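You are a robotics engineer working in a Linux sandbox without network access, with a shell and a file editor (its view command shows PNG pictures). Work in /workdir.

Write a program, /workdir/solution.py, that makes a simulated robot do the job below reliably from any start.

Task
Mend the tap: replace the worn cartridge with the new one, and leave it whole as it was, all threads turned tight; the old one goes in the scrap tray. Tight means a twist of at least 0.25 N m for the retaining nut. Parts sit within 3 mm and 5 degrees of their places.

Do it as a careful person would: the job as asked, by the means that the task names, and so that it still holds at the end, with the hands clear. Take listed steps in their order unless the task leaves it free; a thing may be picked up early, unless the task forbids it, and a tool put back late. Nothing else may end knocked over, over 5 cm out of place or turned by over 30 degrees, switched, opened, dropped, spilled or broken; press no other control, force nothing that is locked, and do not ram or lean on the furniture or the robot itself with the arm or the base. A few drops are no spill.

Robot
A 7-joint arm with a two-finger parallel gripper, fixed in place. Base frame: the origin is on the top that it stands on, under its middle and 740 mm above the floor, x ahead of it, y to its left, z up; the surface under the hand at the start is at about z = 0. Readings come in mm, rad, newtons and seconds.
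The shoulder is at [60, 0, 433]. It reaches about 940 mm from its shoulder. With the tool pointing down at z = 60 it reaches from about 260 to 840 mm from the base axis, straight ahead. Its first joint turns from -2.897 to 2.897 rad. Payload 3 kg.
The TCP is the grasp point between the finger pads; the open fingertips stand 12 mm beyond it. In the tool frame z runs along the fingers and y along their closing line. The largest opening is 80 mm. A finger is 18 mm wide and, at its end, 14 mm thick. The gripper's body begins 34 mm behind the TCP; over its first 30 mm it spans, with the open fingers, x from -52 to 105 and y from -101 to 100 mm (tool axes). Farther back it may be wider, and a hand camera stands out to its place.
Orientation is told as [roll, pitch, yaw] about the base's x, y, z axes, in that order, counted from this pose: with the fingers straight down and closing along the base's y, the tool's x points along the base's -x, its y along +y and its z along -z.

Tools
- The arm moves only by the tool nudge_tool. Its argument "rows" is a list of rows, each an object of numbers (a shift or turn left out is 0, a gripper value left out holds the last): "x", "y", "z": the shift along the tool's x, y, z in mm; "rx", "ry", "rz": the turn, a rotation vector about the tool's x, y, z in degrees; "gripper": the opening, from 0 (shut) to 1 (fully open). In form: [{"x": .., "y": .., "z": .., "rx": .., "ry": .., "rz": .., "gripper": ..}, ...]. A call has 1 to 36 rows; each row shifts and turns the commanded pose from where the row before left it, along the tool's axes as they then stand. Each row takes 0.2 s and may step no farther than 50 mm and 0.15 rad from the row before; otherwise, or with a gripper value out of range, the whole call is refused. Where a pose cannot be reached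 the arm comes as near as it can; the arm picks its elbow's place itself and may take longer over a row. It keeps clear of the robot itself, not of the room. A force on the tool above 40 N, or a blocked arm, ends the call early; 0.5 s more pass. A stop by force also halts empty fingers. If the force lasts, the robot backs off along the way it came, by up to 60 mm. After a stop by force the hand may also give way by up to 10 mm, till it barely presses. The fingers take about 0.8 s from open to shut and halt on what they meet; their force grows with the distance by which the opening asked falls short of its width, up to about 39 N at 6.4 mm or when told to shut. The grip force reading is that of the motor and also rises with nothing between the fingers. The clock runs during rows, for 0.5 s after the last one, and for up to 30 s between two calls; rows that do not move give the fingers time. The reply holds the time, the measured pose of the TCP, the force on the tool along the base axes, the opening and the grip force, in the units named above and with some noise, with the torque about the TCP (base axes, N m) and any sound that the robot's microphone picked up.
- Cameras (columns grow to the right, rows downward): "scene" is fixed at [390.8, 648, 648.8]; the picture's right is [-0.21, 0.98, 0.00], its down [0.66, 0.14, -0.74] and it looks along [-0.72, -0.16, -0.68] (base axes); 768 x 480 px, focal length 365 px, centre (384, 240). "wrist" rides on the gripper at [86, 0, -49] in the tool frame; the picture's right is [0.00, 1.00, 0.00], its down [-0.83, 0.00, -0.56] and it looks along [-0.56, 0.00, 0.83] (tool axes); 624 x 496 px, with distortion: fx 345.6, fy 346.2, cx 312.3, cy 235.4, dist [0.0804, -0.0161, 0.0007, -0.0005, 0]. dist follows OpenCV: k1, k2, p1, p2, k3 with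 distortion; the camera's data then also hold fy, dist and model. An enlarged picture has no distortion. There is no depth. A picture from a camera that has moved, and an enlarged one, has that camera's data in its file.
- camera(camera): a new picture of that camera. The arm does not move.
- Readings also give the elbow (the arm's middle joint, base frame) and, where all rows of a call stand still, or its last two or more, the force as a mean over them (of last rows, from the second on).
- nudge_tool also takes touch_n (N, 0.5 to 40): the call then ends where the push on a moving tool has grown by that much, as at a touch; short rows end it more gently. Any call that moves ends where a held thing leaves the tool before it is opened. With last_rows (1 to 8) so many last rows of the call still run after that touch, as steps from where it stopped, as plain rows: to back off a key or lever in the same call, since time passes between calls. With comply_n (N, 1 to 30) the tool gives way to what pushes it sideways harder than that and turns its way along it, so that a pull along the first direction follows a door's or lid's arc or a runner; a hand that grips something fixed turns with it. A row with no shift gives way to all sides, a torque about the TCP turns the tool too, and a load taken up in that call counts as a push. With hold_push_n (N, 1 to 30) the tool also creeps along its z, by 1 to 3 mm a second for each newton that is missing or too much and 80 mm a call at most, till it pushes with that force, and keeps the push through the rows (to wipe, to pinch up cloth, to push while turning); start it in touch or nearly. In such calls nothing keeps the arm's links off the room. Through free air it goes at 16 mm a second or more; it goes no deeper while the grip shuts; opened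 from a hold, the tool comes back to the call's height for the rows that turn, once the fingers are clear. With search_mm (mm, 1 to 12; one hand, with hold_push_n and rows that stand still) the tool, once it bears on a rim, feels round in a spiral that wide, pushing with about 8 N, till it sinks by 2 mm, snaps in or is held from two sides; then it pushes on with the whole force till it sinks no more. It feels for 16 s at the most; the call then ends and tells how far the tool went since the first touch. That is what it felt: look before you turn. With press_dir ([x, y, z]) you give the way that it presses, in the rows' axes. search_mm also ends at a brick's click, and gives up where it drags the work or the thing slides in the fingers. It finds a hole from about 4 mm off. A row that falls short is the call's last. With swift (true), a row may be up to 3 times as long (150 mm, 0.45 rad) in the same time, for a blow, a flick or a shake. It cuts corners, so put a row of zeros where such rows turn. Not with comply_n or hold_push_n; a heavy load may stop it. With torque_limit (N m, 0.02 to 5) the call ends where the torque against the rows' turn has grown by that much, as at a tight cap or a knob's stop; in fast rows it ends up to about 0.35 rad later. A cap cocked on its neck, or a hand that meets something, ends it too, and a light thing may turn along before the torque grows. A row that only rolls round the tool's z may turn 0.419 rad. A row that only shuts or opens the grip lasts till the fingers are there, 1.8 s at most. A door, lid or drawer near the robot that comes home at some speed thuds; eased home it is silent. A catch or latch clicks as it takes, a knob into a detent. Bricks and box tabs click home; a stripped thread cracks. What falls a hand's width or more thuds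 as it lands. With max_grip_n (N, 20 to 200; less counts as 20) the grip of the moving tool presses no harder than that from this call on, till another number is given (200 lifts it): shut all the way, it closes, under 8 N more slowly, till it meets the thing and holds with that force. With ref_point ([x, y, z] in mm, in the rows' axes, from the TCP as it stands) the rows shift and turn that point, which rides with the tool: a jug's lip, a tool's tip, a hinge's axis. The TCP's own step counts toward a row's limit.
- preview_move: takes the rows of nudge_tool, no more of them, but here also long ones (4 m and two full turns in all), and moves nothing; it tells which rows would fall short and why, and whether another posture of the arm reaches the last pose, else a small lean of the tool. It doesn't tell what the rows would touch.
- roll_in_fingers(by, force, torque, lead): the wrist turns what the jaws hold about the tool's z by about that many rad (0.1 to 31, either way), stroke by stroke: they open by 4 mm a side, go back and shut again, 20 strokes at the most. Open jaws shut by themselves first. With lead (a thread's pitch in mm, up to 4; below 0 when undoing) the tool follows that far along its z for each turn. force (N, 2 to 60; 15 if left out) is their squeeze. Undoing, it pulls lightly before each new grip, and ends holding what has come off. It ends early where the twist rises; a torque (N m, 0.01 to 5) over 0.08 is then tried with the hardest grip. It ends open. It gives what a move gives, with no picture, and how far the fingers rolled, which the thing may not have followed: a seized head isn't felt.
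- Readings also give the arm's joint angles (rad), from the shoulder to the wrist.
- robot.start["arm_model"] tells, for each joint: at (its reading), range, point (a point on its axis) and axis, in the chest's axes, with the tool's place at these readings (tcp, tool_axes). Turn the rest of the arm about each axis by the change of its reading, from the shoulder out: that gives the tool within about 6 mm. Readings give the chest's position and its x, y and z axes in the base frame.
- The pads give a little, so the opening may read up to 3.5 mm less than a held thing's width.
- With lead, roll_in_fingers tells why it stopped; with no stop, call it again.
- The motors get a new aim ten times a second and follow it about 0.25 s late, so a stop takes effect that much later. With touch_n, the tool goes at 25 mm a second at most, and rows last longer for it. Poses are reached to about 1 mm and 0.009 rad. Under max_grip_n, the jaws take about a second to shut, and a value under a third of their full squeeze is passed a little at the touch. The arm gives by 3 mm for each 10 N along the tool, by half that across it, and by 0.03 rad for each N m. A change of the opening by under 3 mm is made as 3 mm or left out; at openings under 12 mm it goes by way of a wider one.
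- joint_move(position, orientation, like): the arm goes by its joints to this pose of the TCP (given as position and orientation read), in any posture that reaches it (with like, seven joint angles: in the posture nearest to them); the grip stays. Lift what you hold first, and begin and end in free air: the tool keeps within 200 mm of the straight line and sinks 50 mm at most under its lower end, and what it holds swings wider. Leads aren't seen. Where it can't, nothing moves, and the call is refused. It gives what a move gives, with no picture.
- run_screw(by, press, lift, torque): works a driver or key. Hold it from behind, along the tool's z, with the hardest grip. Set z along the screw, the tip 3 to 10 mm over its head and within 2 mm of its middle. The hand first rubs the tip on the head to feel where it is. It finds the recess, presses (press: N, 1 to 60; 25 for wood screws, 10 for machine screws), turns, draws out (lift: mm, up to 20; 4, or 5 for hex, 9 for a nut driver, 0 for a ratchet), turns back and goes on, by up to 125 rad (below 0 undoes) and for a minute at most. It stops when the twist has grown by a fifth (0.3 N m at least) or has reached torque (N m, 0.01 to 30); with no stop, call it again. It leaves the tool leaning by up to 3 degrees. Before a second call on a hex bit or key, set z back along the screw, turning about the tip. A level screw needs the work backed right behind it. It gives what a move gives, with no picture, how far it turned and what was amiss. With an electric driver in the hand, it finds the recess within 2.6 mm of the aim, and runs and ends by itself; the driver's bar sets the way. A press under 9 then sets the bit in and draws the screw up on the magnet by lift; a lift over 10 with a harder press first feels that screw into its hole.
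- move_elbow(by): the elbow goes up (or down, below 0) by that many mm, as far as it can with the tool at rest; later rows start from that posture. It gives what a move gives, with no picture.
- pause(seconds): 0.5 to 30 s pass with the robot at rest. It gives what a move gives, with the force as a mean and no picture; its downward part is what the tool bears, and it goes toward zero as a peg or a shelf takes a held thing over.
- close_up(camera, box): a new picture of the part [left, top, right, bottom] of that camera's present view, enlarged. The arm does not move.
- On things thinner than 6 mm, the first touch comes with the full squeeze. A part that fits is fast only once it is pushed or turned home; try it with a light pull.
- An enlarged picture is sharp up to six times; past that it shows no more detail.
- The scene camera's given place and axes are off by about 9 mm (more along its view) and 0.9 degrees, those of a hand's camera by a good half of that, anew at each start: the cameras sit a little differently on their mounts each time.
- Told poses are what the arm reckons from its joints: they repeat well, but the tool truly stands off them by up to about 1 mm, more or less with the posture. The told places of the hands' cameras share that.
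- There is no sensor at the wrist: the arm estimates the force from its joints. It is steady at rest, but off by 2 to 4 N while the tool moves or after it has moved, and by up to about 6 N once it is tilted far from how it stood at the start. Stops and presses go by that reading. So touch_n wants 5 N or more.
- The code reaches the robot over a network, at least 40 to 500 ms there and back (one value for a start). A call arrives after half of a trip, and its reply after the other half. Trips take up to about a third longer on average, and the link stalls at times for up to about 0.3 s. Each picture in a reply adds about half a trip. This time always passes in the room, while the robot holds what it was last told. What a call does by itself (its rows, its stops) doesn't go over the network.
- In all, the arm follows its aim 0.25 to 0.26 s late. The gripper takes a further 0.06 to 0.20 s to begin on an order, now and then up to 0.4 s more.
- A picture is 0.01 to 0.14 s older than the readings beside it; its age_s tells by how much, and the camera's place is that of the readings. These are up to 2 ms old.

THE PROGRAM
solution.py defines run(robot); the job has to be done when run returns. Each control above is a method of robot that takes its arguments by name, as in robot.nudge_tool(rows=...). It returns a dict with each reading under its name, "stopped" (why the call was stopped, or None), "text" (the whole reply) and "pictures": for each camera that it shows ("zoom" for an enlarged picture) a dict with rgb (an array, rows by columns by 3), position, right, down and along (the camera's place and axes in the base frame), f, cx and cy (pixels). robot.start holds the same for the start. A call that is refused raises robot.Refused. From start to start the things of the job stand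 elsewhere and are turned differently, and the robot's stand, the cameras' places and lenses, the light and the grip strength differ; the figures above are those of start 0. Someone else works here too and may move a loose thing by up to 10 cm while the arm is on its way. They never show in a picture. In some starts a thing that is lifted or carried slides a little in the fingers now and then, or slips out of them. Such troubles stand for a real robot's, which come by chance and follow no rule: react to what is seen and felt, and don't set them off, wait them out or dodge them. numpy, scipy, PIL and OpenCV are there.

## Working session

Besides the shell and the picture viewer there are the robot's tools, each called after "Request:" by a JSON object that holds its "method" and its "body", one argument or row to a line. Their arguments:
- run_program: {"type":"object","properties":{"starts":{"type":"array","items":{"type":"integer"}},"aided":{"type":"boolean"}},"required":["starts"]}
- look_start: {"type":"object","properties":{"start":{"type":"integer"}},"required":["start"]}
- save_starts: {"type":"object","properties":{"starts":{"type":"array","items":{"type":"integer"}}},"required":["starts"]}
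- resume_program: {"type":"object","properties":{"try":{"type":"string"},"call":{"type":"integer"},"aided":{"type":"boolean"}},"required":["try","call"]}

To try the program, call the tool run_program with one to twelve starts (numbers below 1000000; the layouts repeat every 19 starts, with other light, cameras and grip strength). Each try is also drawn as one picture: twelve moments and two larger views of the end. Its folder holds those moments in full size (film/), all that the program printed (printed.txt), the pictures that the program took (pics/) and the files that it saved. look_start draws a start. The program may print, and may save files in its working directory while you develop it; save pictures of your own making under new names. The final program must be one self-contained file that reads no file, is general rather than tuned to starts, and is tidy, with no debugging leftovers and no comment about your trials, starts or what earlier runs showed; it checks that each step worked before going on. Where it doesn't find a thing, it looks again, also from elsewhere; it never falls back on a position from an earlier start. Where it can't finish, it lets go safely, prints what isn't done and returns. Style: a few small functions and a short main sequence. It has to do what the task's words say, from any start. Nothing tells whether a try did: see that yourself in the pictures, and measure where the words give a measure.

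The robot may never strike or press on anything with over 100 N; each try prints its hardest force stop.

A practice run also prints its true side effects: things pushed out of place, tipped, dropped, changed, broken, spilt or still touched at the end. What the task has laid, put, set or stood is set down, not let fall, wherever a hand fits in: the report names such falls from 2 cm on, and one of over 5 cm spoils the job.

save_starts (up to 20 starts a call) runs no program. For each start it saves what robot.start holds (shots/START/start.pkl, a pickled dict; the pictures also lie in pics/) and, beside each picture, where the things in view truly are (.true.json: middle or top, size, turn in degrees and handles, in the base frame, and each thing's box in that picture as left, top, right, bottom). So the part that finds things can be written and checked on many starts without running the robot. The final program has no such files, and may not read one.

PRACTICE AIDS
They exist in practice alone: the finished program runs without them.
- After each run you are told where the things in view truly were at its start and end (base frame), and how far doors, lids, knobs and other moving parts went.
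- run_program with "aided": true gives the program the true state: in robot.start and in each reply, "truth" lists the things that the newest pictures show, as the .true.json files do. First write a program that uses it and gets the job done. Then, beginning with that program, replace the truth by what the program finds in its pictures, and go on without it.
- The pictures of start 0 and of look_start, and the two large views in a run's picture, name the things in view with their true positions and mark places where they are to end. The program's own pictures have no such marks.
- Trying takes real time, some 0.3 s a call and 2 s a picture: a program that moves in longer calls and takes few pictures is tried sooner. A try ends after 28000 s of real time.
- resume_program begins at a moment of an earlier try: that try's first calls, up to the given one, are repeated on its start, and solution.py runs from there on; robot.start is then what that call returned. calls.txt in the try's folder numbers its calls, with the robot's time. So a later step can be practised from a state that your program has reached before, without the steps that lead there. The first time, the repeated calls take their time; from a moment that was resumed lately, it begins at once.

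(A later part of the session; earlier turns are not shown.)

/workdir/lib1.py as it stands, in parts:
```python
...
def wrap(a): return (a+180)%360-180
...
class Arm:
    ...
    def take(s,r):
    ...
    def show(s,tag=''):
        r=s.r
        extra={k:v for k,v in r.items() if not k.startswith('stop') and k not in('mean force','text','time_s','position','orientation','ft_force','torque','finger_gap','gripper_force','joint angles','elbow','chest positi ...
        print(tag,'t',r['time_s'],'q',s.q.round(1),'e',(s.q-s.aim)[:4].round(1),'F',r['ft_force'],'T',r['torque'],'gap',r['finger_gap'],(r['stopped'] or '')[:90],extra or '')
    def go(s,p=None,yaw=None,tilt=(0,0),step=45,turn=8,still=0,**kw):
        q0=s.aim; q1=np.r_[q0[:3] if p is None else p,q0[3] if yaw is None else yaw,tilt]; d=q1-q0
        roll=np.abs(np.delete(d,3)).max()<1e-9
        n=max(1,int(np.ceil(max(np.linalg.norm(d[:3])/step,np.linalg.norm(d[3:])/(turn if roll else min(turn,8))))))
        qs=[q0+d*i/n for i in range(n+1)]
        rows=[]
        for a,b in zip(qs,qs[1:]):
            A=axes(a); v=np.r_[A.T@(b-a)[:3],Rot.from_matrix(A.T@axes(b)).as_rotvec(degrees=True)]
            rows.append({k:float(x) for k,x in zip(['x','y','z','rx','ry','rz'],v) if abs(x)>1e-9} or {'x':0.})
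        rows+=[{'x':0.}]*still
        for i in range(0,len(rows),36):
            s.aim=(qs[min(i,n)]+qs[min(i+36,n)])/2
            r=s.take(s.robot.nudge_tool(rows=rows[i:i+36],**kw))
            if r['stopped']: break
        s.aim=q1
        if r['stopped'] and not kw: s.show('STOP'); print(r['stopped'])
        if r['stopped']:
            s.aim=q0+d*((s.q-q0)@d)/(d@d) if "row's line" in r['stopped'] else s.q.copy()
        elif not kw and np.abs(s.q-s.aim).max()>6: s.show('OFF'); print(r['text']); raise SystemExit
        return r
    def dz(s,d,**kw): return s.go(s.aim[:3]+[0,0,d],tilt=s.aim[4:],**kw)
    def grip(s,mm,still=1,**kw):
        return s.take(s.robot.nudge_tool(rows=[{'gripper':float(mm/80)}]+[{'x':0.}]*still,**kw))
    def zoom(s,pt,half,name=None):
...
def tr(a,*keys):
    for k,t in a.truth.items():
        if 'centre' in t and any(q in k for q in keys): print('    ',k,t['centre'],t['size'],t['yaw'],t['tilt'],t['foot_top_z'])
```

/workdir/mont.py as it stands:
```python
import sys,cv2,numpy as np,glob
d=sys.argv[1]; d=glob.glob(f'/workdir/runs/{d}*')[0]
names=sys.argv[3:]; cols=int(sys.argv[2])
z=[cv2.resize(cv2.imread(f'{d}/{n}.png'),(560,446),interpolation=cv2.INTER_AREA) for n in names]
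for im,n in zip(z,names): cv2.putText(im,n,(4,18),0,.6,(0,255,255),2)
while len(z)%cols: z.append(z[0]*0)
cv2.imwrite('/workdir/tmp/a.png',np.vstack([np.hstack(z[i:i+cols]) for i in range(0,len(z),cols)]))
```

Request:
{"method": "resume_program", "body": {
  "try": "009_start0",
  "call": 165,
  "aided": true
}}

```text
start 0: the program ran to its end; ended at 315 s after 48 calls; force stops 0; side effects: tap cartridge is still touched; picture: runs/010_start0/film.png
truly, at the start (base frame, mm): new cartridge middle [-4.0, 545.0, 37.0], turned 126.0 degrees; cover dome middle [114.0, 360.0, 126.0], turned 90.0 degrees; mixer lever middle [144.0, 360.0, 167.0], turned 90.0 degrees; scrap tray top [80.0, 736.0, 4.0], turned -31.0 degrees; tap leaflet middle [-213.0, 575.0, 133.0], turned 105.0 degrees
truly, at the end (base frame, mm): new cartridge middle [114.0, 359.0, 169.0], turned 99.0 degrees; limiter ring middle [150.0, 581.0, 5.0], turned 90.0 degrees; retaining nut middle [28.0, 472.0, 14.0], turned 79.0 degrees; cover dome middle [100.0, 501.0, 22.0], turned 90.0 degrees; mixer lever middle [219.0, 501.0, 15.0], turned 90.0 degrees; worn cartridge middle [80.0, 735.0, 41.0], turned 0.0 degrees; scrap tray top [80.0, 736.0, 4.0], turned -31.0 degrees; tap leaflet middle [-213.0, 575.0, 133.0], turned 105.0 degrees; scrap tray middle [80.0, 736.0, 14.0], turned -31.0 degrees
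p 33.8  
in t 287.9 q [114.1 357.3 159.8  90.3   0.1   0. ] e [ 0.1  0.   0.  -0. ] F [-0.3, -1.8, -0.1] T [0.39, -0.19, -0.22] gap 33.8 stopped in row 6: the force on the tool changed by as much as was asked; the commanded pos 
     new cartridge [115.0, 357.0, 154.0] [35.0, 38.0, 74.0] 90.0 7 [115.0, 193.0]
--- (0, 0, 2.5) t 291.2 q [113.6 358.5 166.1  93.    0.   -0.1] e [-0.4 -1.   0.1  0.2] F [1.5, -0.1, -0.3] T [0.1, 0.05, -0.11] gap 33.8  
in t 293.1 q [114.3 359.5 159.3  93.1   0.1  -0.1] e [0.3 0.  0.  0.3] F [1.0, 2.2, 1.2] T [0.01, -0.02, -0.16] gap 33.8 stopped in row 6: the force on the tool changed by as much as was asked; the commanded pos 
     new cartridge [115.0, 360.0, 153.0] [35.0, 38.0, 74.0] 92.0 8 [114.0, 192.0]
--- (0, 0, -2.5) t 296.4 q [113.3 358.9 165.2  87.8   0.1   0.1] e [-0.7 -0.6 -0.8 -0. ] F [-1.1, 0.8, -0.9] T [0.19, -0.15, -0.14] gap 33.8  
in t 298.2 q [113.8 358.8 160.   87.8   0.    0.1] e [-0.2 -0.7  0.  -0. ] F [0.9, 1.5, 1.8] T [0.09, 0.13, -0.15] gap 33.8 stopped in row 6: the force on the tool changed by as much as was asked; the commanded pos 
     new cartridge [114.0, 359.0, 154.0] [35.0, 38.0, 74.0] 87.0 9 [114.0, 193.0]
--- (0, 0, 5) t 301.4 q [114.  358.7 164.9  95.7   0.    0. ] e [ 0.  -0.8 -1.1  0.4] F [-0.5, 0.2, -0.4] T [0.1, -0.13, 0.0] gap 33.8  
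in t 303.4 q [114.4 360.1 159.2  95.7   0.    0. ] e [0.4 0.6 0.  0.4] F [-0.5, -0.7, 1.7] T [0.14, -0.19, -0.08] gap 33.8 stopped in row 6: the force on the tool changed by as much as was asked; the commanded pos 
     new cartridge [115.0, 360.0, 153.0] [35.0, 38.0, 74.0] 95.0 9 [113.0, 192.0]
--- (0, 0, -5) t 306.8 q [113.4 358.6 166.1  85.7   0.1  -0. ] e [-0.6 -0.9  0.1  0.4] F [-1.2, -0.4, -2.5] T [0.13, -0.26, -0.17] gap 33.8  
in t 308.7 q [114.2 359.6 159.5  85.7   0.1  -0.1] e [0.2 0.1 0.  0.4] F [0.3, -0.5, 0.1] T [0.2, -0.45, -0.15] gap 33.8 stopped in row 6: the force on the tool changed by as much as was asked; the commanded pos 
     new cartridge [115.0, 359.0, 153.0] [35.0, 38.0, 74.0] 85.0 10 [114.0, 193.0]
--- (0, 0, 9) t 312.1 q [113.3 359.1 165.7  99.6   0.    0. ] e [-0.7 -0.4 -0.3  0.3] F [0.2, -0.6, -0.2] T [0.06, -0.18, -0.29] gap 33.8  
in t 314.0 q [113.8 360.2 159.1  99.7   0.    0. ] e [-0.2  0.7  0.   0.4] F [-0.4, 1.4, 1.0] T [-0.13, 0.01, -0.14] gap 33.8 stopped in row 6: the force on the tool changed by as much as was asked; the commanded pos 
     new cartridge [115.0, 360.0, 153.0] [35.0, 38.0, 74.0] 99.0 10 [113.0, 192.0]
```

```bash
cd /workdir; head -20 runs/010_start0/printed.txt | cut -c1-150
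cat > exp.py <<'E'
def run(robot):
    a=Arm(robot)
    x,y=114,359.5
    a.go([-5,544,230],100); a.show(); a.go([-5,544,140]); a.show();print(a.r['joint angles'])
    a.go([-5,544,140],216); a.show();print(a.r['joint angles'])
    a.go([-5,544,140],36); a.show();print(a.r['joint angles'])
    a.go([-5.2,544.1,140],126);a.go([-5.2,544.1,43.5],step=20); a.show('at'); a.grip(0); a.show('shut'); a.dz(180);a.show()
E
cat lib1.py exp.py > solution.py; sed -n '/^14[5-9]/p;/^15[01]/p' runs/009_start0/calls.txt
```

```text
--- (0, 0, 0) t 253.4 q [113.7 359.7 165.5  90.3   0.    0. ] e [-0.3  0.2 -0.5 -0. ] F [-1.5, 1.0, -0.7] T [-0.03, -0.16, -0.23] gap 33.8  
in t 255.7 q [114.3 359.5 150.8  90.3   0.2  -0.1] e [ 0.3  0.   0.8 -0. ] F [0.3, 3.5, -0.7] T [0.21, -0.37, -0.23] gap 33.8  
     new cartridge [115.0, 360.0, 144.0] [35.0, 38.0, 74.0] 90.0 0 [107.0, 181.0]
--- (1.2, 0, 0) t 259.1 q [115.  359.1 165.4  90.3   0.    0. ] e [-0.2 -0.4 -0.6 -0. ] F [-1.2, 2.0, -0.7] T [-0.03, -0.02, -0.21] gap 33.8  
in t 261.5 q [114.6 359.6 149.9  90.3   0.    0. ] e [-0.6  0.1 -0.1 -0. ] F [-2.0, 1.2, -1.0] T [0.12, -0.27, -0.18] gap 33.8  
     new cartridge [115.0, 359.0, 143.0] [35.0, 38.0, 74.0] 90.0 1 [106.0, 180.0]
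--- (-1.2, 0, 0) t 264.9 q [112.3 358.9 165.5  90.3   0.    0. ] e [-0.5 -0.6 -0.5 -0. ] F [0.6, -0.3, -0.4] T [0.12, 0.12, -0.09] gap 33.8  
in t 266.7 q [111.9 359.2 160.6  90.3  -0.    0.1] e [-0.9 -0.3  0.  -0. ] F [-1.7, 0.1, 0.0] T [0.12, -0.15, -0.2] gap 33.8 stopped in row 5: the for
     new cartridge [113.0, 359.0, 154.0] [35.0, 38.0, 74.0] 90.0 0 [117.0, 191.0]
--- (0, 1.2, 0) t 269.8 q [113.6 360.5 166.2  90.3   0.    0. ] e [-0.4 -0.2  0.2 -0. ] F [-0.3, -0.1, 0.0] T [0.0, 0.02, -0.19] gap 33.8  
in t 272.2 q [114.3 360.  150.4  90.3   0.   -0.2] e [ 0.3 -0.7  0.4 -0. ] F [1.7, 1.5, -0.9] T [-0.05, -0.11, -0.12] gap 33.8  
     new cartridge [115.0, 360.0, 144.0] [35.0, 38.0, 74.0] 90.0 0 [107.0, 181.0]
--- (0, -1.2, 0) t 275.6 q [113.2 357.8 165.2  90.3  -0.    0.1] e [-0.8 -0.5 -0.8 -0. ] F [-0.7, -1.4, -0.7] T [0.31, -0.07, -0.1] gap 33.8  
in t 277.4 q [113.6 358.8 160.2  90.3  -0.1   0.4] e [-0.4  0.5  0.  -0. ] F [-1.8, -1.7, -1.2] T [0.34, -0.28, -0.22] gap 33.8 stopped in row 6: the 
     new cartridge [114.0, 359.0, 154.0] [35.0, 38.0, 74.0] 90.0 3 [115.0, 192.0]
--- (2.2, 0, 0) t 280.8 q [116.1 359.1 166.2  90.3   0.1   0. ] e [-0.1 -0.4  0.2 -0. ] F [-1.9, -1.0, -1.0] T [0.22, -0.45, -0.11] gap 33.8  
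in t 282.7 q [115.6 359.2 159.6  90.4   0.1   0. ] e [-0.6 -0.3  0.   0.1] F [-2.4, 0.0, 0.4] T [0.09, -0.32, -0.25] gap 33.8 stopped in row 6: the fo
     new cartridge [117.0, 359.0, 153.0] [35.0, 38.0, 74.0] 90.0 6 [115.0, 192.0]
--- (0, -2.2, 0) t 285.9 q [113.9 356.7 166.2  90.3   0.   -0.1] e [-0.1 -0.6  0.2 -0. ] F [-2.1, -1.4, -0.5] T [0.19, -0.24, -0.21] gap 33.8  
in t 287.9 q [114.1 357.3 159.8  90.3   0.1   0. ] e [ 0.1  0.   0.  -0. ] F [-0.3, -1.8, -0.1] T [0.39, -0.19, -0.22] gap 33.8 stopped in row 6: the 
145 220.9 s nudge_tool
146 221.2 s close_up
147 222.6 s nudge_tool
148 225.9 s nudge_tool
149 227.7 s nudge_tool
150 228.0 s close_up
151 230.0 s nudge_tool
```

Request:
{"method": "resume_program", "body": {
  "try": "009_start0",
  "call": 151,
  "aided": true
}}

```text
start 0: the program ran to its end; ended at 252 s after 8 calls; force stops 0; side effects: tap cartridge is still touched; picture: runs/011_start0/film.png
truly, at the start (base frame, mm): new cartridge middle [-4.0, 545.0, 37.0], turned 126.0 degrees; cover dome middle [114.0, 360.0, 126.0], turned 90.0 degrees; mixer lever middle [144.0, 360.0, 167.0], turned 90.0 degrees; scrap tray top [80.0, 736.0, 4.0], turned -31.0 degrees; tap leaflet middle [-213.0, 575.0, 133.0], turned 105.0 degrees
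truly, at the end (base frame, mm): new cartridge middle [-4.0, 544.0, 217.0], turned 126.0 degrees; limiter ring middle [150.0, 581.0, 5.0], turned 90.0 degrees; retaining nut middle [28.0, 472.0, 14.0], turned 79.0 degrees; cover dome middle [100.0, 501.0, 22.0], turned 90.0 degrees; mixer lever middle [219.0, 501.0, 15.0], turned 90.0 degrees; worn cartridge middle [80.0, 735.0, 41.0], turned 0.0 degrees; scrap tray top [80.0, 736.0, 4.0], turned -31.0 degrees; tap leaflet middle [-213.0, 575.0, 133.0], turned 105.0 degrees; scrap tray middle [80.0, 736.0, 14.0], turned -31.0 degrees
 t 232.8 q [ -5.6 544.  231.   99.8  -0.3   0.1] e [-0.6  0.   1.  -0.2] F [-0.7, -1.4, 2.0] T [0.34, -0.21, -0.29] gap 59.8  
STOP t 233.8 q [ -5.6 544.7 224.2 100.2  -0.2   0.3] e [-0.6  0.7 84.2  0.2] F [-0.5, 0.4, -0.6] T [0.03, -0.13, -0.2] gap 59.8 stopped in row 2: the arm was blocked (arm near the robot's body); the commanded pose is n 
stopped in row 2: the arm was blocked (arm near the robot's body); the commanded pose is now the measured one
 t 233.8 q [ -5.6 544.7 224.2 100.2  -0.2   0.3] e [0. 0. 0. 0.] F [-0.5, 0.4, -0.6] T [0.03, -0.13, -0.2] gap 59.8 stopped in row 2: the arm was blocked (arm near the robot's body); the commanded pose is n 
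[-0.489, -0.572, 2.182, 2.183, 0.721, 0.745, -0.545]
 t 237.6 q [ -4.6 543.8 140.6 216.1   0.3   0.2] e [ 0.4 -0.2  0.6  0.1] F [-1.2, -1.2, -0.7] T [0.21, -0.11, -0.23] gap 59.8  
[-0.819, -0.637, 2.562, 2.164, 0.707, 0.529, -2.567]
 t 242.9 q [ -4.4 543.7 140.8  35.6   0.1   0.1] e [ 0.6 -0.3  0.8 -0.4] F [-0.2, -0.3, -0.9] T [0.08, 0.15, -0.18] gap 59.8  
[-0.651, -0.726, 2.391, 2.14, 0.89, 0.621, 0.476]
at t 247.9 q [ -5.1 543.6  43.4 125.8  -0.   -0. ] e [ 0.1 -0.5 -0.1 -0.2] F [0.2, 1.8, 1.9] T [-0.17, 0.03, -0.11] gap 59.8  
shut t 250.0 q [ -5.  543.6  43.7 125.8   0.    0. ] e [ 0.2 -0.5  0.2 -0.2] F [0.3, 1.2, 0.1] T [-0.15, 0.03, -0.09] gap 33.8  
 t 251.5 q [ -4.5 542.9 223.1 125.8  -0.   -0. ] e [ 0.7 -1.2 -0.4 -0.2] F [0.9, 1.0, -0.2] T [-0.04, -0.11, -0.28] gap 33.8
```

```bash
cd /workdir
python3 - <<'E'
s=open('lib1.py').read()
s=s.replace("'gap',r['finger_gap'],(r['stopped'] or '')[:90]","'gap',r['finger_gap'],'j',np.array(r['joint angles'])[[0,2,6]].round(1),(r['stopped'] or '')[11:50]")
s=s.replace("    def dz(","""    def posture(s,p,yaw):
        az=np.arctan2(p[1],p[0]-60); j=s.r['joint angles']
        r=s.take(s.robot.joint_move(position=[float(v) for v in p],orientation=[0,0,float(np.radians(wrap(yaw)))],like=[float(az),0,0,j[3],0,j[5],float(az-np.radians(yaw))])); s.aim=np.r_[p,yaw,0,0]; s.take(r)
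    def dz(""")
open('lib1.py','w').write(s)
E
cat > exp.py <<'E'
def run(robot):
    a=Arm(robot)
    x,y=114.2,359.7
    a.show('start'); a.dz(80); a.show()
    a.posture([x,y,250],90); a.show('posture'); print(a.r['text'])
    for dx,dy,dyaw in [(0,0,2.5),(0,0,-2.5),(0,0,4),(0,0,-4),(0,0,6),(0,0,0)]:
        a.go([x+dx,y+dy,175],90.3+dyaw); a.go([x+dx,y+dy,166],step=5); a.show(f'--- {dx,dy,dyaw}')
        a.go([x+dx,y+dy,150],touch_n=5,step=1.5); a.show('in'); tr(a,'new')
        if dyaw: a.go([x+dx,y+dy,175],step=10)
    a.go([x,y,130],touch_n=8,step=2); a.show('seat'); a.grip(55); a.dz(70); a.zoom([x,y,130],45,'v0'); tr(a,'new')
    a.go([x,y,230]); a.go([28,472,230],80); a.grip(66); a.go([28,472,27]); a.show('at nut'); a.grip(0); a.show(); a.dz(200); a.go([x,y,227]); a.zoom(a.p+[0,0,-10],45,'v1'); tr(a,'nut')
E
cat lib1.py exp.py > solution.py
```

```text
(no output)
```

Request:
{"method": "resume_program", "body": {
  "try": "009_start0",
  "call": 165,
  "aided": true
}}

```text
start 0: the program ran to its end; ended at 309 s after 37 calls; force stops 0; side effects: tap nut is still touched; picture: runs/012_start0/film.png
truly, at the start (base frame, mm): new cartridge middle [-4.0, 545.0, 37.0], turned 126.0 degrees; cover dome middle [114.0, 360.0, 126.0], turned 90.0 degrees; mixer lever middle [144.0, 360.0, 167.0], turned 90.0 degrees; scrap tray top [80.0, 736.0, 4.0], turned -31.0 degrees; tap leaflet middle [-213.0, 575.0, 133.0], turned 105.0 degrees
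truly, at the end (base frame, mm): new cartridge middle [115.0, 360.0, 129.0], turned 90.0 degrees; limiter ring middle [150.0, 581.0, 5.0], turned 90.0 degrees; retaining nut middle [114.0, 359.0, 214.0], turned 79.0 degrees; cover dome middle [100.0, 501.0, 22.0], turned 90.0 degrees; mixer lever middle [219.0, 501.0, 15.0], turned 90.0 degrees; worn cartridge middle [80.0, 735.0, 41.0], turned 0.0 degrees; scrap tray top [80.0, 736.0, 4.0], turned -31.0 degrees; tap leaflet middle [-213.0, 575.0, 133.0], turned 105.0 degrees; scrap tray middle [80.0, 736.0, 14.0], turned -31.0 degrees
t 267.2 q [114.4 360.4 149.3  88.    0.1  -0. ] e [ 0.2  0.7 -0.7  0.2] F [-3.1, -0.2, -1.1] T [0.08, -0.22, -0.06] gap 33.8 j [ 1.4  0.  -0.1]  
     new cartridge [116.0, 360.0, 142.0] [35.0, 38.0, 74.0] 87.0 0 [105.0, 179.0]
--- (0, 0, 4) t 270.6 q [114.3 359.7 165.2  94.3   0.1   0. ] e [ 0.1  0.  -0.8  0. ] F [-0.6, 0.5, -0.5] T [-0.07, -0.09, -0.14] gap 33.8 j [ 1.3  0.1 -0.2]  
in t 273.5 q [114.  359.9 147.9  94.3   0.1   0. ] e [-0.2  0.2 -2.1  0. ] F [-0.6, -0.3, -1.1] T [0.28, 0.02, -0.2] gap 33.8 j [ 1.3  0.1 -0.2]  
     new cartridge [116.0, 360.0, 141.0] [35.0, 38.0, 74.0] 94.0 0 [104.0, 178.0]
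--- (0, 0, -4) t 276.9 q [114.2 359.1 164.3  86.5   0.1  -0. ] e [ 0.  -0.6 -1.7  0.2] F [-1.4, -1.3, -0.9] T [0.3, -0.18, -0.19] gap 33.8 j [ 1.3  0.1 -0. ]  
in t 279.5 q [114.4 360.3 153.6  86.5   0.2  -0. ] e [0.2 0.6 0.  0.2] F [-0.2, 2.2, 1.0] T [0.01, -0.19, -0.27] gap 33.8 j [ 1.4  0.  -0.1] row 9: the force on the tool changed by 
     new cartridge [116.0, 360.0, 147.0] [35.0, 38.0, 74.0] 86.0 1 [110.0, 184.0]
--- (0, 0, 6) t 283.3 q [114.  359.4 166.3  96.2   0.1   0. ] e [-0.2 -0.3  0.3 -0.1] F [-0.7, -0.6, -1.6] T [0.2, -0.17, -0.11] gap 33.8 j [ 1.4  0.1 -0.2]  
in t 285.6 q [114.3 359.8 157.1  96.1   0.1   0. ] e [ 0.1  0.1  0.  -0.2] F [-2.0, -0.4, -0.3] T [0.13, -0.23, -0.15] gap 33.8 j [ 1.4  0.  -0.2] row 8: the force on the tool changed by 
     new cartridge [116.0, 359.0, 150.0] [35.0, 38.0, 74.0] 96.0 1 [113.0, 187.0]
--- (0, 0, 0) t 289.0 q [114.1 359.6 166.1  90.3   0.1   0. ] e [-0.1 -0.1  0.1 -0. ] F [0.3, 0.8, -0.4] T [0.12, -0.07, -0.14] gap 33.8 j [ 1.4  0.  -0.1]  
in t 291.9 q [114.  360.2 149.8  90.3   0.1   0. ] e [-0.2  0.5 -0.2 -0. ] F [-0.1, -1.4, 0.5] T [0.18, -0.1, -0.24] gap 33.8 j [ 1.4  0.  -0.1]  
     new cartridge [115.0, 360.0, 143.0] [35.0, 38.0, 74.0] 90.0 1 [106.0, 180.0]
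seat t 294.6 q [113.9 360.  135.9  90.3   0.1   0. ] e [-0.3  0.3  0.  -0. ] F [-1.2, 1.8, -1.5] T [-0.09, -0.3, -0.16] gap 33.8 j [ 1.4  0.  -0.1] row 10: the force on the tool changed b 
     new cartridge [115.0, 360.0, 129.0] [35.0, 38.0, 74.0] 90.0 0 [92.0, 166.0]
at nut t 303.3 q [ 27.6 472.5  27.8  80.   -0.2  -0.2] e [-0.4  0.5  0.8 -0. ] F [-0.3, -0.3, 0.5] T [0.09, -0.02, -0.08] gap 65.8 j [1.6 0.  0.4]  
 t 305.2 q [ 28.2 472.3  27.1  80.   -0.1  -0.1] e [ 0.2  0.3  0.1 -0. ] F [-0.7, 0.0, 0.4] T [0.05, -0.09, -0.08] gap 49.1 j [1.6 0.  0.4]  
     retaining nut [114.0, 359.0, 214.0] [50.0, 50.0, 28.0] 79.0 0 [200.0, 228.0]
```

```bash
cd /workdir; head -3 runs/012_start0/printed.txt | cut -c1-170; tail -2 runs/012_start0/calls.txt
cat > exp.py <<'E'
def run(robot):
    a=Arm(robot)
    x,y=114.2,360; az=81
    a.go([x,y,200],az+130)
    for dx,dy in [(1.2,0),(0,-1.2),(0,0)]:
        a.go([x+dx,y+dy,180]); a.go([x+dx,y+dy,166],step=5); a.show(f'--- {dx,dy}')
        a.go([x+dx,y+dy,130],touch_n=5,step=2); a.show('in'); tr(a,'nut')
    for i in range(12):
        if i: a.grip(0)
        a.dz(-1.6); a.show('press')
        r=a.go(yaw=az-50,turn=8,torque_limit=0.4); a.show('turned')
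        if r['stopped']: print(r['stopped']); break
        a.dz(1.6-.75); a.grip(62); 
        if i<2: a.zoom(a.p,50,f'n{i}'); tr(a,'nut')
        a.go(yaw=az+130,turn=23)
    a.take(robot.pause(seconds=.5)); a.show('rest'); a.grip(62); a.show('open');a.zoom(a.p,50,f'n2'); tr(a,'nut')
E
cat lib1.py exp.py > solution.py
```

```text
start t 251.4 q [114.1 359.7 171.4  89.8   0.    0. ] e [0. 0. 0. 0.] F [-0.7, -0.7, -0.1] T [0.09, -0.29, -0.28] gap 33.8 j [-0.4  2.  -0.8]  
 t 252.8 q [113.2 359.3 251.   89.8   0.    0. ] e [-0.9 -0.4 -0.4  0. ] F [-0.1, 0.1, -0.7] T [0.26, -0.12, -0.16] gap 33.8 j [ 0.3  1.3 -0.7]  
posture t 255.7 q [114.1 359.7 249.6  89.8  -0.   -0.1] e [-0.1  0.  -0.4 -0.2] F [-1.4, 0.4, -1.7] T [0.21, -0.32, -0.15] gap 33.8 j [ 1.4  0.  -0.2]  
201 308.6 s nudge_tool
202 308.9 s close_up
```

Request:
{"method": "resume_program", "body": {
  "try": "012_start0",
  "call": 201,
  "aided": true
}}

```text
start 0: the program ran to its end; ended at 461 s after 71 calls; force stops 1, the hardest at 40 N; side effects: none; picture: runs/013_start0/film.png
truly, at the start (base frame, mm): new cartridge middle [-4.0, 545.0, 37.0], turned 126.0 degrees; cover dome middle [114.0, 360.0, 126.0], turned 90.0 degrees; mixer lever middle [144.0, 360.0, 167.0], turned 90.0 degrees; scrap tray top [80.0, 736.0, 4.0], turned -31.0 degrees; tap leaflet middle [-213.0, 575.0, 133.0], turned 105.0 degrees
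truly, at the end (base frame, mm): new cartridge middle [115.0, 360.0, 129.0], turned 90.0 degrees; limiter ring middle [150.0, 581.0, 5.0], turned 90.0 degrees; retaining nut middle [114.0, 360.0, 122.0], turned -5.0 degrees; cover dome middle [100.0, 501.0, 22.0], turned 90.0 degrees; mixer lever middle [219.0, 501.0, 15.0], turned 90.0 degrees; worn cartridge middle [80.0, 735.0, 41.0], turned 0.0 degrees; scrap tray top [80.0, 736.0, 4.0], turned -31.0 degrees; tap leaflet middle [-213.0, 575.0, 133.0], turned 105.0 degrees; scrap tray middle [80.0, 736.0, 14.0], turned -31.0 degrees
.9 j [ 1.4  0.  -2.3]  
turned t 380.3 q [114.  359.4 149.9  30.7   0.    0. ] e [-0.2 -0.6 -0.1 -0.3] F [0.2, -0.3, -0.2] T [-0.01, -0.01, -0.09] gap 47.9 j [ 2.1 -0.5  0.4]  
press t 387.4 q [113.9 359.2 150.1 210.8  -0.3   0.1] e [-0.3 -0.8  0.9 -0.2] F [-0.2, -3.3, 5.3] T [-0.08, -0.22, 0.05] gap 47.9 j [ 1.4 -0.  -2.3]  
turned t 392.7 q [114.5 359.5 149.   30.7  -0.1  -0.1] e [ 0.3 -0.5 -0.2 -0.3] F [-2.3, 2.0, 0.1] T [-0.06, -0.3, -0.22] gap 47.9 j [ 2.1 -0.5  0.4]  
press t 400.3 q [114.1 359.3 149.6 210.7  -0.2   0.2] e [-0.1 -0.7  1.1 -0.3] F [-2.6, 1.0, 3.9] T [-0.09, -0.15, -0.23] gap 47.9 j [ 1.4 -0.  -2.3]  
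turned t 406.8 q [114.2 359.4 148.5  30.5  -0.1   0.2] e [ 0.  -0.6  0.  -0.5] F [-1.5, -1.8, 0.0] T [0.15, -0.06, -0.07] gap 47.9 j [ 2.2 -0.6  0.3]  
press t 414.4 q [114.1 359.4 148.8 210.6  -0.4  -0.1] e [-0.1 -0.6  1.1 -0.4] F [-0.6, -2.9, 5.1] T [-0.07, -0.18, -0.28] gap 47.9 j [ 1.4  0.  -2.2]  
turned t 422.1 q [114.1 359.2 147.6  30.6   0.    0. ] e [-0.1 -0.8 -0.1 -0.4] F [-0.1, 1.6, -0.9] T [0.13, -0.14, -0.14] gap 47.9 j [ 2.1 -0.5  0.3]  
press t 429.7 q [114.3 359.2 147.9 210.5  -0.2   0. ] e [ 0.1 -0.8  0.9 -0.5] F [-1.7, -1.7, 1.6] T [0.18, -0.24, -0.2] gap 47.9 j [ 1.5 -0.  -2.3]  
turned t 435.0 q [114.  359.1 146.8  30.4  -0.1   0.1] e [-0.2 -0.9 -0.2 -0.6] F [-1.4, -2.4, 1.1] T [0.16, -0.31, -0.03] gap 47.9 j [ 2.2 -0.6  0.3]  
press t 442.6 q [114.  359.1 147.4 210.4   0.2  -0. ] e [-0.2 -0.9  1.2 -0.6] F [-1.8, 1.0, 3.7] T [-0.16, 0.03, -0.21] gap 47.9 j [ 1.5 -0.  -2.3]  
turned t 448.3 q [114.1 359.4 146.1  30.4   0.    0. ] e [-0.1 -0.6 -0.1 -0.6] F [-0.8, 0.9, 0.4] T [-0.45, -0.22, -0.12] gap 47.9 j [ 2.2 -0.6  0.3]  
press t 456.2 q [114.  359.2 146.6 210.4  -0.2  -0.1] e [-0.2 -0.8  1.1 -0.6] F [-0.6, 0.5, 2.6] T [-0.18, -0.1, -0.17] gap 47.9 j [ 1.5 -0.  -2.3]  
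turned t 457.9 q [114.4 359.4 146.  186.1  -0.1  -0.1] e [0. 0. 0. 0.] F [-0.2, 0.3, 0.6] T [0.33, -0.02, -0.45] gap 47.9 j [ 1.5 -0.1 -1.9] row 5: the torque grew by the amount as 
stopped in row 5: the torque grew by the amount asked; the commanded pose is now the measured one
rest t 459.1 q [114.3 359.4 146.  186.2  -0.1  -0.1] e [-0.1  0.   0.   0.1] F [0.9, 0.4, 0.5] T [0.35, -0.02, -0.38] gap 47.9 j [ 1.5 -0.1 -1.9]  
open t 460.4 q [114.  359.4 145.9 186.5  -0.1  -0.1] e [-0.4  0.  -0.1  0.4] F [-1.3, 0.8, 0.1] T [-0.07, -0.07, -0.29] gap 61.9 j [ 1.5 -0.1 -1.9]  
     retaining nut [114.0, 360.0, 122.0] [50.0, 50.0, 28.0] -5.0 0 [108.0, 136.0]
```

```bash
cd /workdir; head -24 runs/013_start0/printed.txt | cut -c1-180; grep -n "stops so" runs/013_start0/printed.txt | head -1; tail -2 runs/013_start0/calls.txt;  python3 mont.py 013 3 n0 n1 n2
```

```text
--- (1.2, 0) t 315.0 q [115.7 359.4 165.9 210.8  -0.    0.3] e [ 0.3 -0.6 -0.1 -0.2] F [-0.4, 0.2, -0.3] T [0.15, -0.08, -0.14] gap 49.1 j [ 1.4 -0.  -2.3]  
in t 317.9 q [115.6 360.5 149.1 210.8  -0.    0.3] e [ 0.2  0.5  0.  -0.2] F [0.1, -0.1, 0.0] T [-0.06, -0.1, -0.17] gap 49.1 j [ 1.4  0.  -2.3] row 10: the force on the tool chang
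     retaining nut [117.0, 362.0, 136.0] [50.0, 50.0, 28.0] -150.0 0 [122.0, 150.0]
--- (0, -1.2) t 320.2 q [114.4 358.7 166.  211.1   0.2   0.2] e [ 0.2 -0.1  0.   0.1] F [-1.0, -0.3, 1.0] T [0.04, -0.06, -0.18] gap 49.1 j [ 1.4  0.  -2.3]  
in t 323.7 q [113.3 358.9 141.6 211.2   0.1   0.1] e [-0.9  0.1  0.   0.2] F [0.9, 0.0, 1.9] T [-0.11, 0.15, -0.09] gap 49.1 j [ 1.4  0.  -2.3] row 14: the force on the tool change
     retaining nut [114.0, 360.0, 128.0] [50.0, 50.0, 28.0] -151.0 0 [114.0, 142.0]
STOP t 324.8 q [113.3 358.9 146.8 211.4  -0.1   0.1] e [ -0.9  -1.1 -33.2   0.4] F [0.1, 0.4, 0.9] T [-0.14, 0.03, -0.1] gap 49.0 j [ 1.4  0.  -2.3] row 1: the force on the tool pa
stopped in row 1: the force on the tool passed its limit at 40 N (the readings are from after the stop); the commanded pose is now the measured one
--- (0, 0) t 326.3 q [113.6 359.6 165.4 211.4  -0.2   0.2] e [-0.6 -0.4 -0.6  0. ] F [-1.0, -0.8, -2.5] T [0.11, -0.2, -0.23] gap 49.0 j [ 1.4  0.  -2.3]  
in t 328.6 q [113.5 359.8 153.8 211.4  -0.2   0.2] e [-0.7 -0.2  0.   0. ] F [-1.7, 0.8, 1.3] T [-0.03, -0.28, -0.27] gap 49.0 j [ 1.4  0.  -2.3] row 8: the force on the tool chang
     retaining nut [114.0, 361.0, 135.0] [50.0, 50.0, 28.0] -152.0 0 [121.0, 149.0]
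press t 329.5 q [113.4 359.7 152.5 211.4  -0.2   0.2] e [-0.8 -0.3  0.3  0. ] F [-1.5, 1.2, 0.3] T [-0.09, -0.19, -0.22] gap 49.0 j [ 1.4  0.  -2.3]  
turned t 335.3 q [114.1 359.9 152.7  31.1  -0.1  -0.1] e [-0.1 -0.1  0.5  0.1] F [-0.9, -0.8, -0.7] T [0.22, -0.19, -0.06] gap 49.0 j [ 2.1 -0.5  0.4]  
     retaining nut [114.0, 360.0, 128.0] [50.0, 50.0, 28.0] 28.0 0 [114.0, 142.0]
press t 345.0 q [114.6 359.9 152.2 211.   -0.2   0.1] e [ 0.4 -0.1  0.7  0. ] F [-1.4, 1.9, 0.4] T [0.0, -0.28, -0.07] gap 48.2 j [ 1.4  0.  -2.3]  
turned t 350.3 q [113.4 359.1 151.1  30.9  -0.1   0.2] e [-0.8 -0.9 -0.4 -0.1] F [-0.7, -3.8, 3.3] T [0.05, -0.31, -0.11] gap 48.0 j [ 2.1 -0.5  0.4]  
     retaining nut [114.0, 360.0, 127.0] [50.0, 50.0, 28.0] -157.0 0 [113.0, 141.0]
press t 358.2 q [113.9 359.3 151.8 210.9  -0.1   0.1] e [-0.3 -0.7  1.1 -0.1] F [-1.3, 1.5, 2.9] T [-0.12, -0.15, -0.21] gap 47.9 j [ 1.4  0.  -2.2]  
turned t 364.4 q [114.1 359.1 150.7  30.9  -0.1   0.2] e [-0.1 -0.9 -0.  -0.1] F [-1.0, 1.5, 0.0] T [-0.14, -0.13, -0.19] gap 47.9 j [ 2.1 -0.5  0.4]  
press t 375.0 q [114.1 359.2 150.9 210.8  -0.    0.3] e [-0.1 -0.8  0.9 -0.2] F [-2.1, 0.4, 3.7] T [-0.18, -0.14, -0.01] gap 47.9 j [ 1.4  0.  -2.3]  
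turned t 380.3 q [114.  359.4 149.9  30.7   0.    0. ] e [-0.2 -0.6 -0.1 -0.3] F [0.2, -0.3, -0.2] T [-0.01, -0.01, -0.09] gap 47.9 j [ 2.1 -0.5  0.4]  
press t 387.4 q [113.9 359.2 150.1 210.8  -0.3   0.1] e [-0.3 -0.8  0.9 -0.2] F [-0.2, -3.3, 5.3] T [-0.08, -0.22, 0.05] gap 47.9 j [ 1.4 -0.  -2.3]  
turned t 392.7 q [114.5 359.5 149.   30.7  -0.1  -0.1] e [ 0.3 -0.5 -0.2 -0.3] F [-2.3, 2.0, 0.1] T [-0.06, -0.3, -0.22] gap 47.9 j [ 2.1 -0.5  0.4]  
press t 400.3 q [114.1 359.3 149.6 210.7  -0.2   0.2] e [-0.1 -0.7  1.1 -0.3] F [-2.6, 1.0, 3.9] T [-0.09, -0.15, -0.23] gap 47.9 j [ 1.4 -0.  -2.3]  
271 460.4 s nudge_tool
272 460.6 s close_up
```

View /workdir/tmp/a.png

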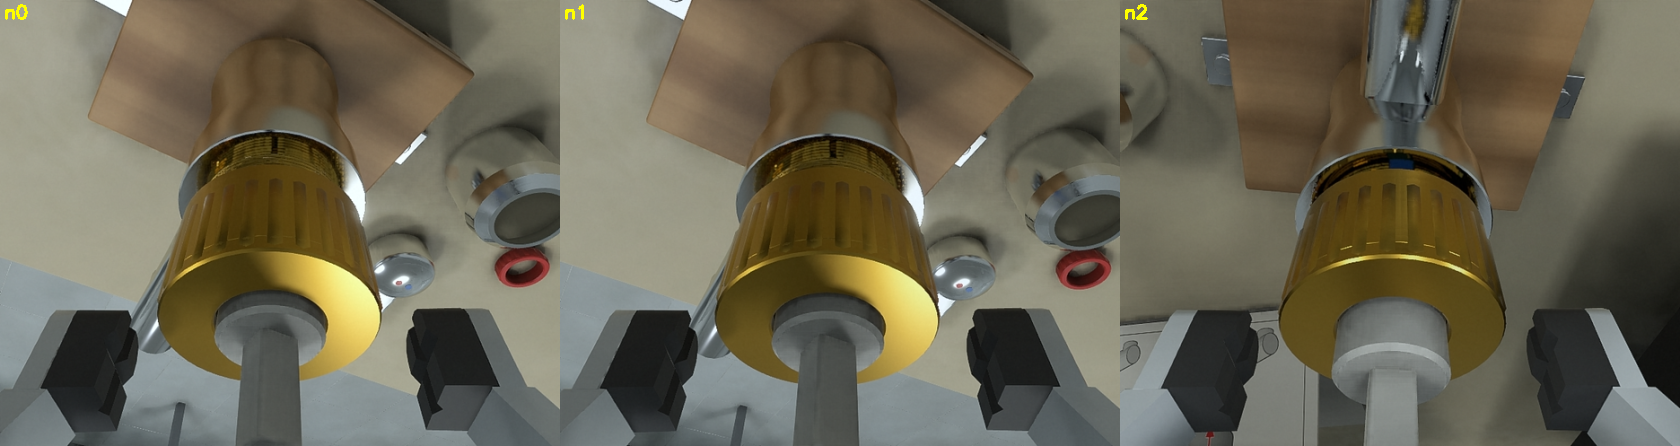

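```bash
cd /workdir
cat > exp.py <<'E'
def run(robot):
    a=Arm(robot)
    x,y=114.2,360; az=81
    a.go([x,y,136],180); a.show('open'); a.grip(0); a.show('shut')
    for i in range(7):
        a.go(yaw=a.aim[3]+1.5); a.show('loosen')
    a.go(yaw=a.aim[3]+10); a.show('loosen')
    for i in range(22):
        a.go(yaw=a.aim[3]-2); print(a.aim[3],a.q[3].round(1),a.r['torque'][2],a.r.get('heard'))
    a.grip(62); a.show('open'); a.zoom(a.p,50,f'n2'); tr(a,'nut')
E
cat lib1.py exp.py > solution.py
```

```text
(no output)
```

Request:
{"method": "resume_program", "body": {
  "try": "013_start0",
  "call": 271,
  "aided": true
}}

```text
start 0: the program ran to its end; ended at 494 s after 34 calls; force stops 1, the hardest at 40 N; side effects: none; picture: runs/014_start0/film.png
truly, at the start (base frame, mm): new cartridge middle [-4.0, 545.0, 37.0], turned 126.0 degrees; cover dome middle [114.0, 360.0, 126.0], turned 90.0 degrees; mixer lever middle [144.0, 360.0, 167.0], turned 90.0 degrees; scrap tray top [80.0, 736.0, 4.0], turned -31.0 degrees; tap leaflet middle [-213.0, 575.0, 133.0], turned 105.0 degrees
truly, at the end (base frame, mm): new cartridge middle [115.0, 360.0, 129.0], turned 90.0 degrees; limiter ring middle [150.0, 581.0, 5.0], turned 90.0 degrees; retaining nut middle [114.0, 360.0, 122.0], turned -7.0 degrees; cover dome middle [100.0, 501.0, 22.0], turned 90.0 degrees; mixer lever middle [219.0, 501.0, 15.0], turned 90.0 degrees; worn cartridge middle [80.0, 735.0, 41.0], turned 0.0 degrees; scrap tray top [80.0, 736.0, 4.0], turned -31.0 degrees; tap leaflet middle [-213.0, 575.0, 133.0], turned 105.0 degrees; scrap tray middle [80.0, 736.0, 14.0], turned -31.0 degrees
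open t 461.3 q [114.3 359.4 136.3 179.7  -0.1   0. ] e [ 0.1 -0.6  0.3 -0.3] F [-0.1, 2.1, 0.8] T [-0.25, 0.02, -0.24] gap 61.9 j [ 1.5 -0.1 -1.8]  
shut t 463.4 q [114.2 359.2 136.3 179.8  -0.2   0. ] e [ 0.  -0.8  0.3 -0.2] F [0.8, -1.4, 0.6] T [0.19, -0.01, -0.16] gap 49.0 j [ 1.5 -0.1 -1.8]  
loosen t 464.3 q [113.8 359.2 136.2 180.9  -0.3  -0. ] e [-0.4 -0.8  0.2 -0.6] F [-0.8, -1.0, 1.3] T [-0.28, 0.03, -0.46] gap 48.8 j [ 1.5 -0.1 -1.8]  
loosen t 465.2 q [113.4 359.4 136.3 182.7  -0.2  -0. ] e [-0.8 -0.6  0.3 -0.3] F [-1.0, -3.3, 0.0] T [0.21, -0.03, -0.22] gap 48.7 j [ 1.5 -0.1 -1.9]  
loosen t 466.1 q [114.2 359.4 135.9 184.5  -0.3   0.1] e [ 0.  -0.6 -0.1  0. ] F [-0.9, -4.7, 2.5] T [-0.14, 0.02, -0.19] gap 48.5 j [ 1.5 -0.1 -1.9]  
loosen t 467.1 q [114.  359.4 135.9 185.4  -0.2   0.1] e [-0.2 -0.6 -0.1 -0.6] F [-1.4, -3.7, 1.7] T [0.25, -0.04, -0.38] gap 48.4 j [ 1.5 -0.  -1.9]  
loosen t 468.0 q [113.8 359.4 135.8 186.5  -0.3   0.1] e [-0.4 -0.6 -0.2 -1. ] F [-0.8, -3.6, 2.2] T [0.0, 0.0, -0.72] gap 48.4 j [ 1.5 -0.  -1.9]  
loosen t 468.9 q [114.1 359.4 135.7 187.6  -0.1   0.2] e [-0.1 -0.6 -0.3 -1.4] F [-0.7, -4.1, 1.6] T [-0.09, -0.1, -0.92] gap 48.4 j [ 1.5 -0.  -1.9]  
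loosen t 469.9 q [114.1 359.4 135.7 189.2  -0.2   0.3] e [-0.1 -0.6 -0.3 -1.3] F [-2.3, -3.6, 1.9] T [-0.34, -0.3, -0.69] gap 48.4 j [ 1.5 -0.  -2. ]  
loosen t 471.0 q [114.1 359.4 135.7 200.   -0.2   0.3] e [-0.1 -0.6 -0.3 -0.5] F [-0.4, -2.8, 3.2] T [-0.57, -0.21, -0.32] gap 48.4 j [ 1.4  0.  -2.1]  
198.5 199.1 -0.06 None
196.5 197.0 0.07 None
194.5 195.2 0.22 None
192.5 193.1 0.26 None
190.5 191.1 0.26 None
188.5 189.6 0.35 None
186.5 187.9 0.32 None
184.5 186.1 0.45 None
182.5 184.3 0.54 None
180.5 181.8 0.46 None
178.5 179.8 0.4 None
176.5 177.7 0.3 None
174.5 175.6 0.22 None
172.5 173.4 0.25 None
170.5 171.3 0.1 None
168.5 169.2 0.01 None
166.5 167.0 -0.07 None
164.5 164.9 -0.07 None
162.5 163.1 0.01 None
160.5 161.9 0.36 None
158.5 159.6 0.31 None
156.5 158.0 0.26 None
open t 493.6 q [113.6 359.7 136.  158.   -0.2   0.1] e [-0.6 -0.3  0.   1.5] F [-2.0, 1.8, -1.5] T [-0.04, -0.27, -0.32] gap 61.7 j [ 1.6 -0.1 -1.6]  
     retaining nut [114.0, 360.0, 122.0] [50.0, 50.0, 28.0] -7.0 0 [108.0, 136.0]
```

```bash
cd /workdir; tail -1 runs/014_start0/calls.txt
cat > exp.py <<'E'
def run(robot):
    a=Arm(robot)
    x,y=114.2,360; az=81
    a.dz(90); a.go([150,580.5,230],0); a.grip(50); a.go([150,580.5,14]); a.grip(0); a.show('ring'); a.dz(200); a.go([x,y,214]); tr(a,'ring')
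    for dx,dy in [(1.2,0),(0,-1.2),(0,0)]:
        a.go([x+dx,y+dy,170]); a.go([x+dx,y+dy,163],step=5); a.show(f'--- {dx,dy}')
        a.go([x+dx,y+dy,145],touch_n=5,step=2); a.show('in'); a.zoom(a.p,30); tr(a,'ring')
    a.grip(50); a.dz(80)
    a.go([100.3,500.5,230],0); a.grip(75); a.go([100.3,500.5,30]); a.grip(0); a.show('dome'); a.dz(200); a.go([x,y,230]); 
    for dx,dy in [(2,0),(0,-2),(0,0)]:
        a.go([x+dx,y+dy,180],step=8); a.go([x+dx,y+dy,168],step=5); a.show(f'--- {dx,dy}')
        a.go([x+dx,y+dy,130],touch_n=5,step=2); a.show('in'); a.zoom(a.p,30); tr(a,'dome')
    for i in range(7): a.dz(-1.2); a.show('press')
    a.dz(6); a.grip(75); a.zoom(a.p,30); tr(a,'dome'); a.dz(100)
    a.go([189.5,500.5,230],0); a.grip(62); a.go([189.5,500.5,14]); a.grip(0); a.show('lever'); a.dz(210); a.go([x,y,225]); a.zoom(a.p,30); tr(a,'lever')
E
cat lib1.py exp.py > solution.py
```

```text
305 493.9 s close_up
```

Request:
{"method": "resume_program", "body": {
  "try": "014_start0",
  "call": 304,
  "aided": true
}}

```text
start 0: the program ran to its end; ended at 500 s after 2 calls; force stops 0; side effects: none; picture: runs/015_start0/film.png
truly, at the start (base frame, mm): new cartridge middle [-4.0, 545.0, 37.0], turned 126.0 degrees; cover dome middle [114.0, 360.0, 126.0], turned 90.0 degrees; mixer lever middle [144.0, 360.0, 167.0], turned 90.0 degrees; scrap tray top [80.0, 736.0, 4.0], turned -31.0 degrees; tap leaflet middle [-213.0, 575.0, 133.0], turned 105.0 degrees
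truly, at the end (base frame, mm): new cartridge middle [115.0, 360.0, 129.0], turned 90.0 degrees; limiter ring middle [150.0, 581.0, 5.0], turned 90.0 degrees; retaining nut middle [114.0, 360.0, 122.0], turned -7.0 degrees; cover dome middle [100.0, 501.0, 22.0], turned 90.0 degrees; mixer lever middle [219.0, 501.0, 15.0], turned 90.0 degrees; worn cartridge middle [80.0, 735.0, 41.0], turned 0.0 degrees; scrap tray top [80.0, 736.0, 4.0], turned -31.0 degrees; scrap tray middle [80.0, 736.0, 14.0], turned -31.0 degrees; tap leaflet middle [-213.0, 575.0, 133.0], turned 105.0 degrees
OFF t 499.6 q [156.2 580.  230.1  -1.7  -0.1   0.1] e [ 6.2 -0.5  0.1 -1.7] F [-1.1, 1.0, -1.3] T [0.16, -0.22, -0.02] gap 61.7 j [ 1.9 -0.5  1.2]  
time_s: 499.6
position: [156.2, 580.0, 230.1]
orientation: [-0.002, 0.002, -0.03]
ft_force: [-1.1, 1.0, -1.3]
torque: [0.16, -0.22, -0.02]
finger_gap: 61.7
gripper_force: 0.1
joint angles: [1.909, 0.464, -0.51, 2.066, 0.351, 0.696, 1.199]
elbow: [30.1, 207.8, 683.0]
joints allow a turn about the tool's z of: [1.222, -5.76]
chest position: [0.0, 0.1, 433.0]
chest axes: [[1.0, 0.0, 0.0], [0.0, 1.0, 0.0], [0.0, 0.0, 1.0]]
stops so far: 4, the hardest at 40 N
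```

```bash
cd /workdir; python3 - <<'E'
s=open('lib1.py').read()
s=s.replace("elif not kw and np.abs(s.q-s.aim).max()>6: s.show('OFF'); print(r['text']); raise SystemExit",
"""elif not kw and step>=45 and (np.abs(s.q-s.aim)>[1.6,1.6,2.5,.8,.7,.7]).any():
            s.show('OFF'); s.aim=s.q.copy(); return s.go(q1[:3],q1[3],q1[4:],step=44)""")
s=s.replace("def dz(s,d,**kw): return s.go(s.aim[:3]+[0,0,d],tilt=s.aim[4:],**kw)","def dz(s,d,step=44,**kw): return s.go(s.aim[:3]+[0,0,d],tilt=s.aim[4:],step=step,**kw)")
open('lib1.py','w').write(s)
E
cat lib1.py exp.py > solution.py
```

```text
(no output)
```

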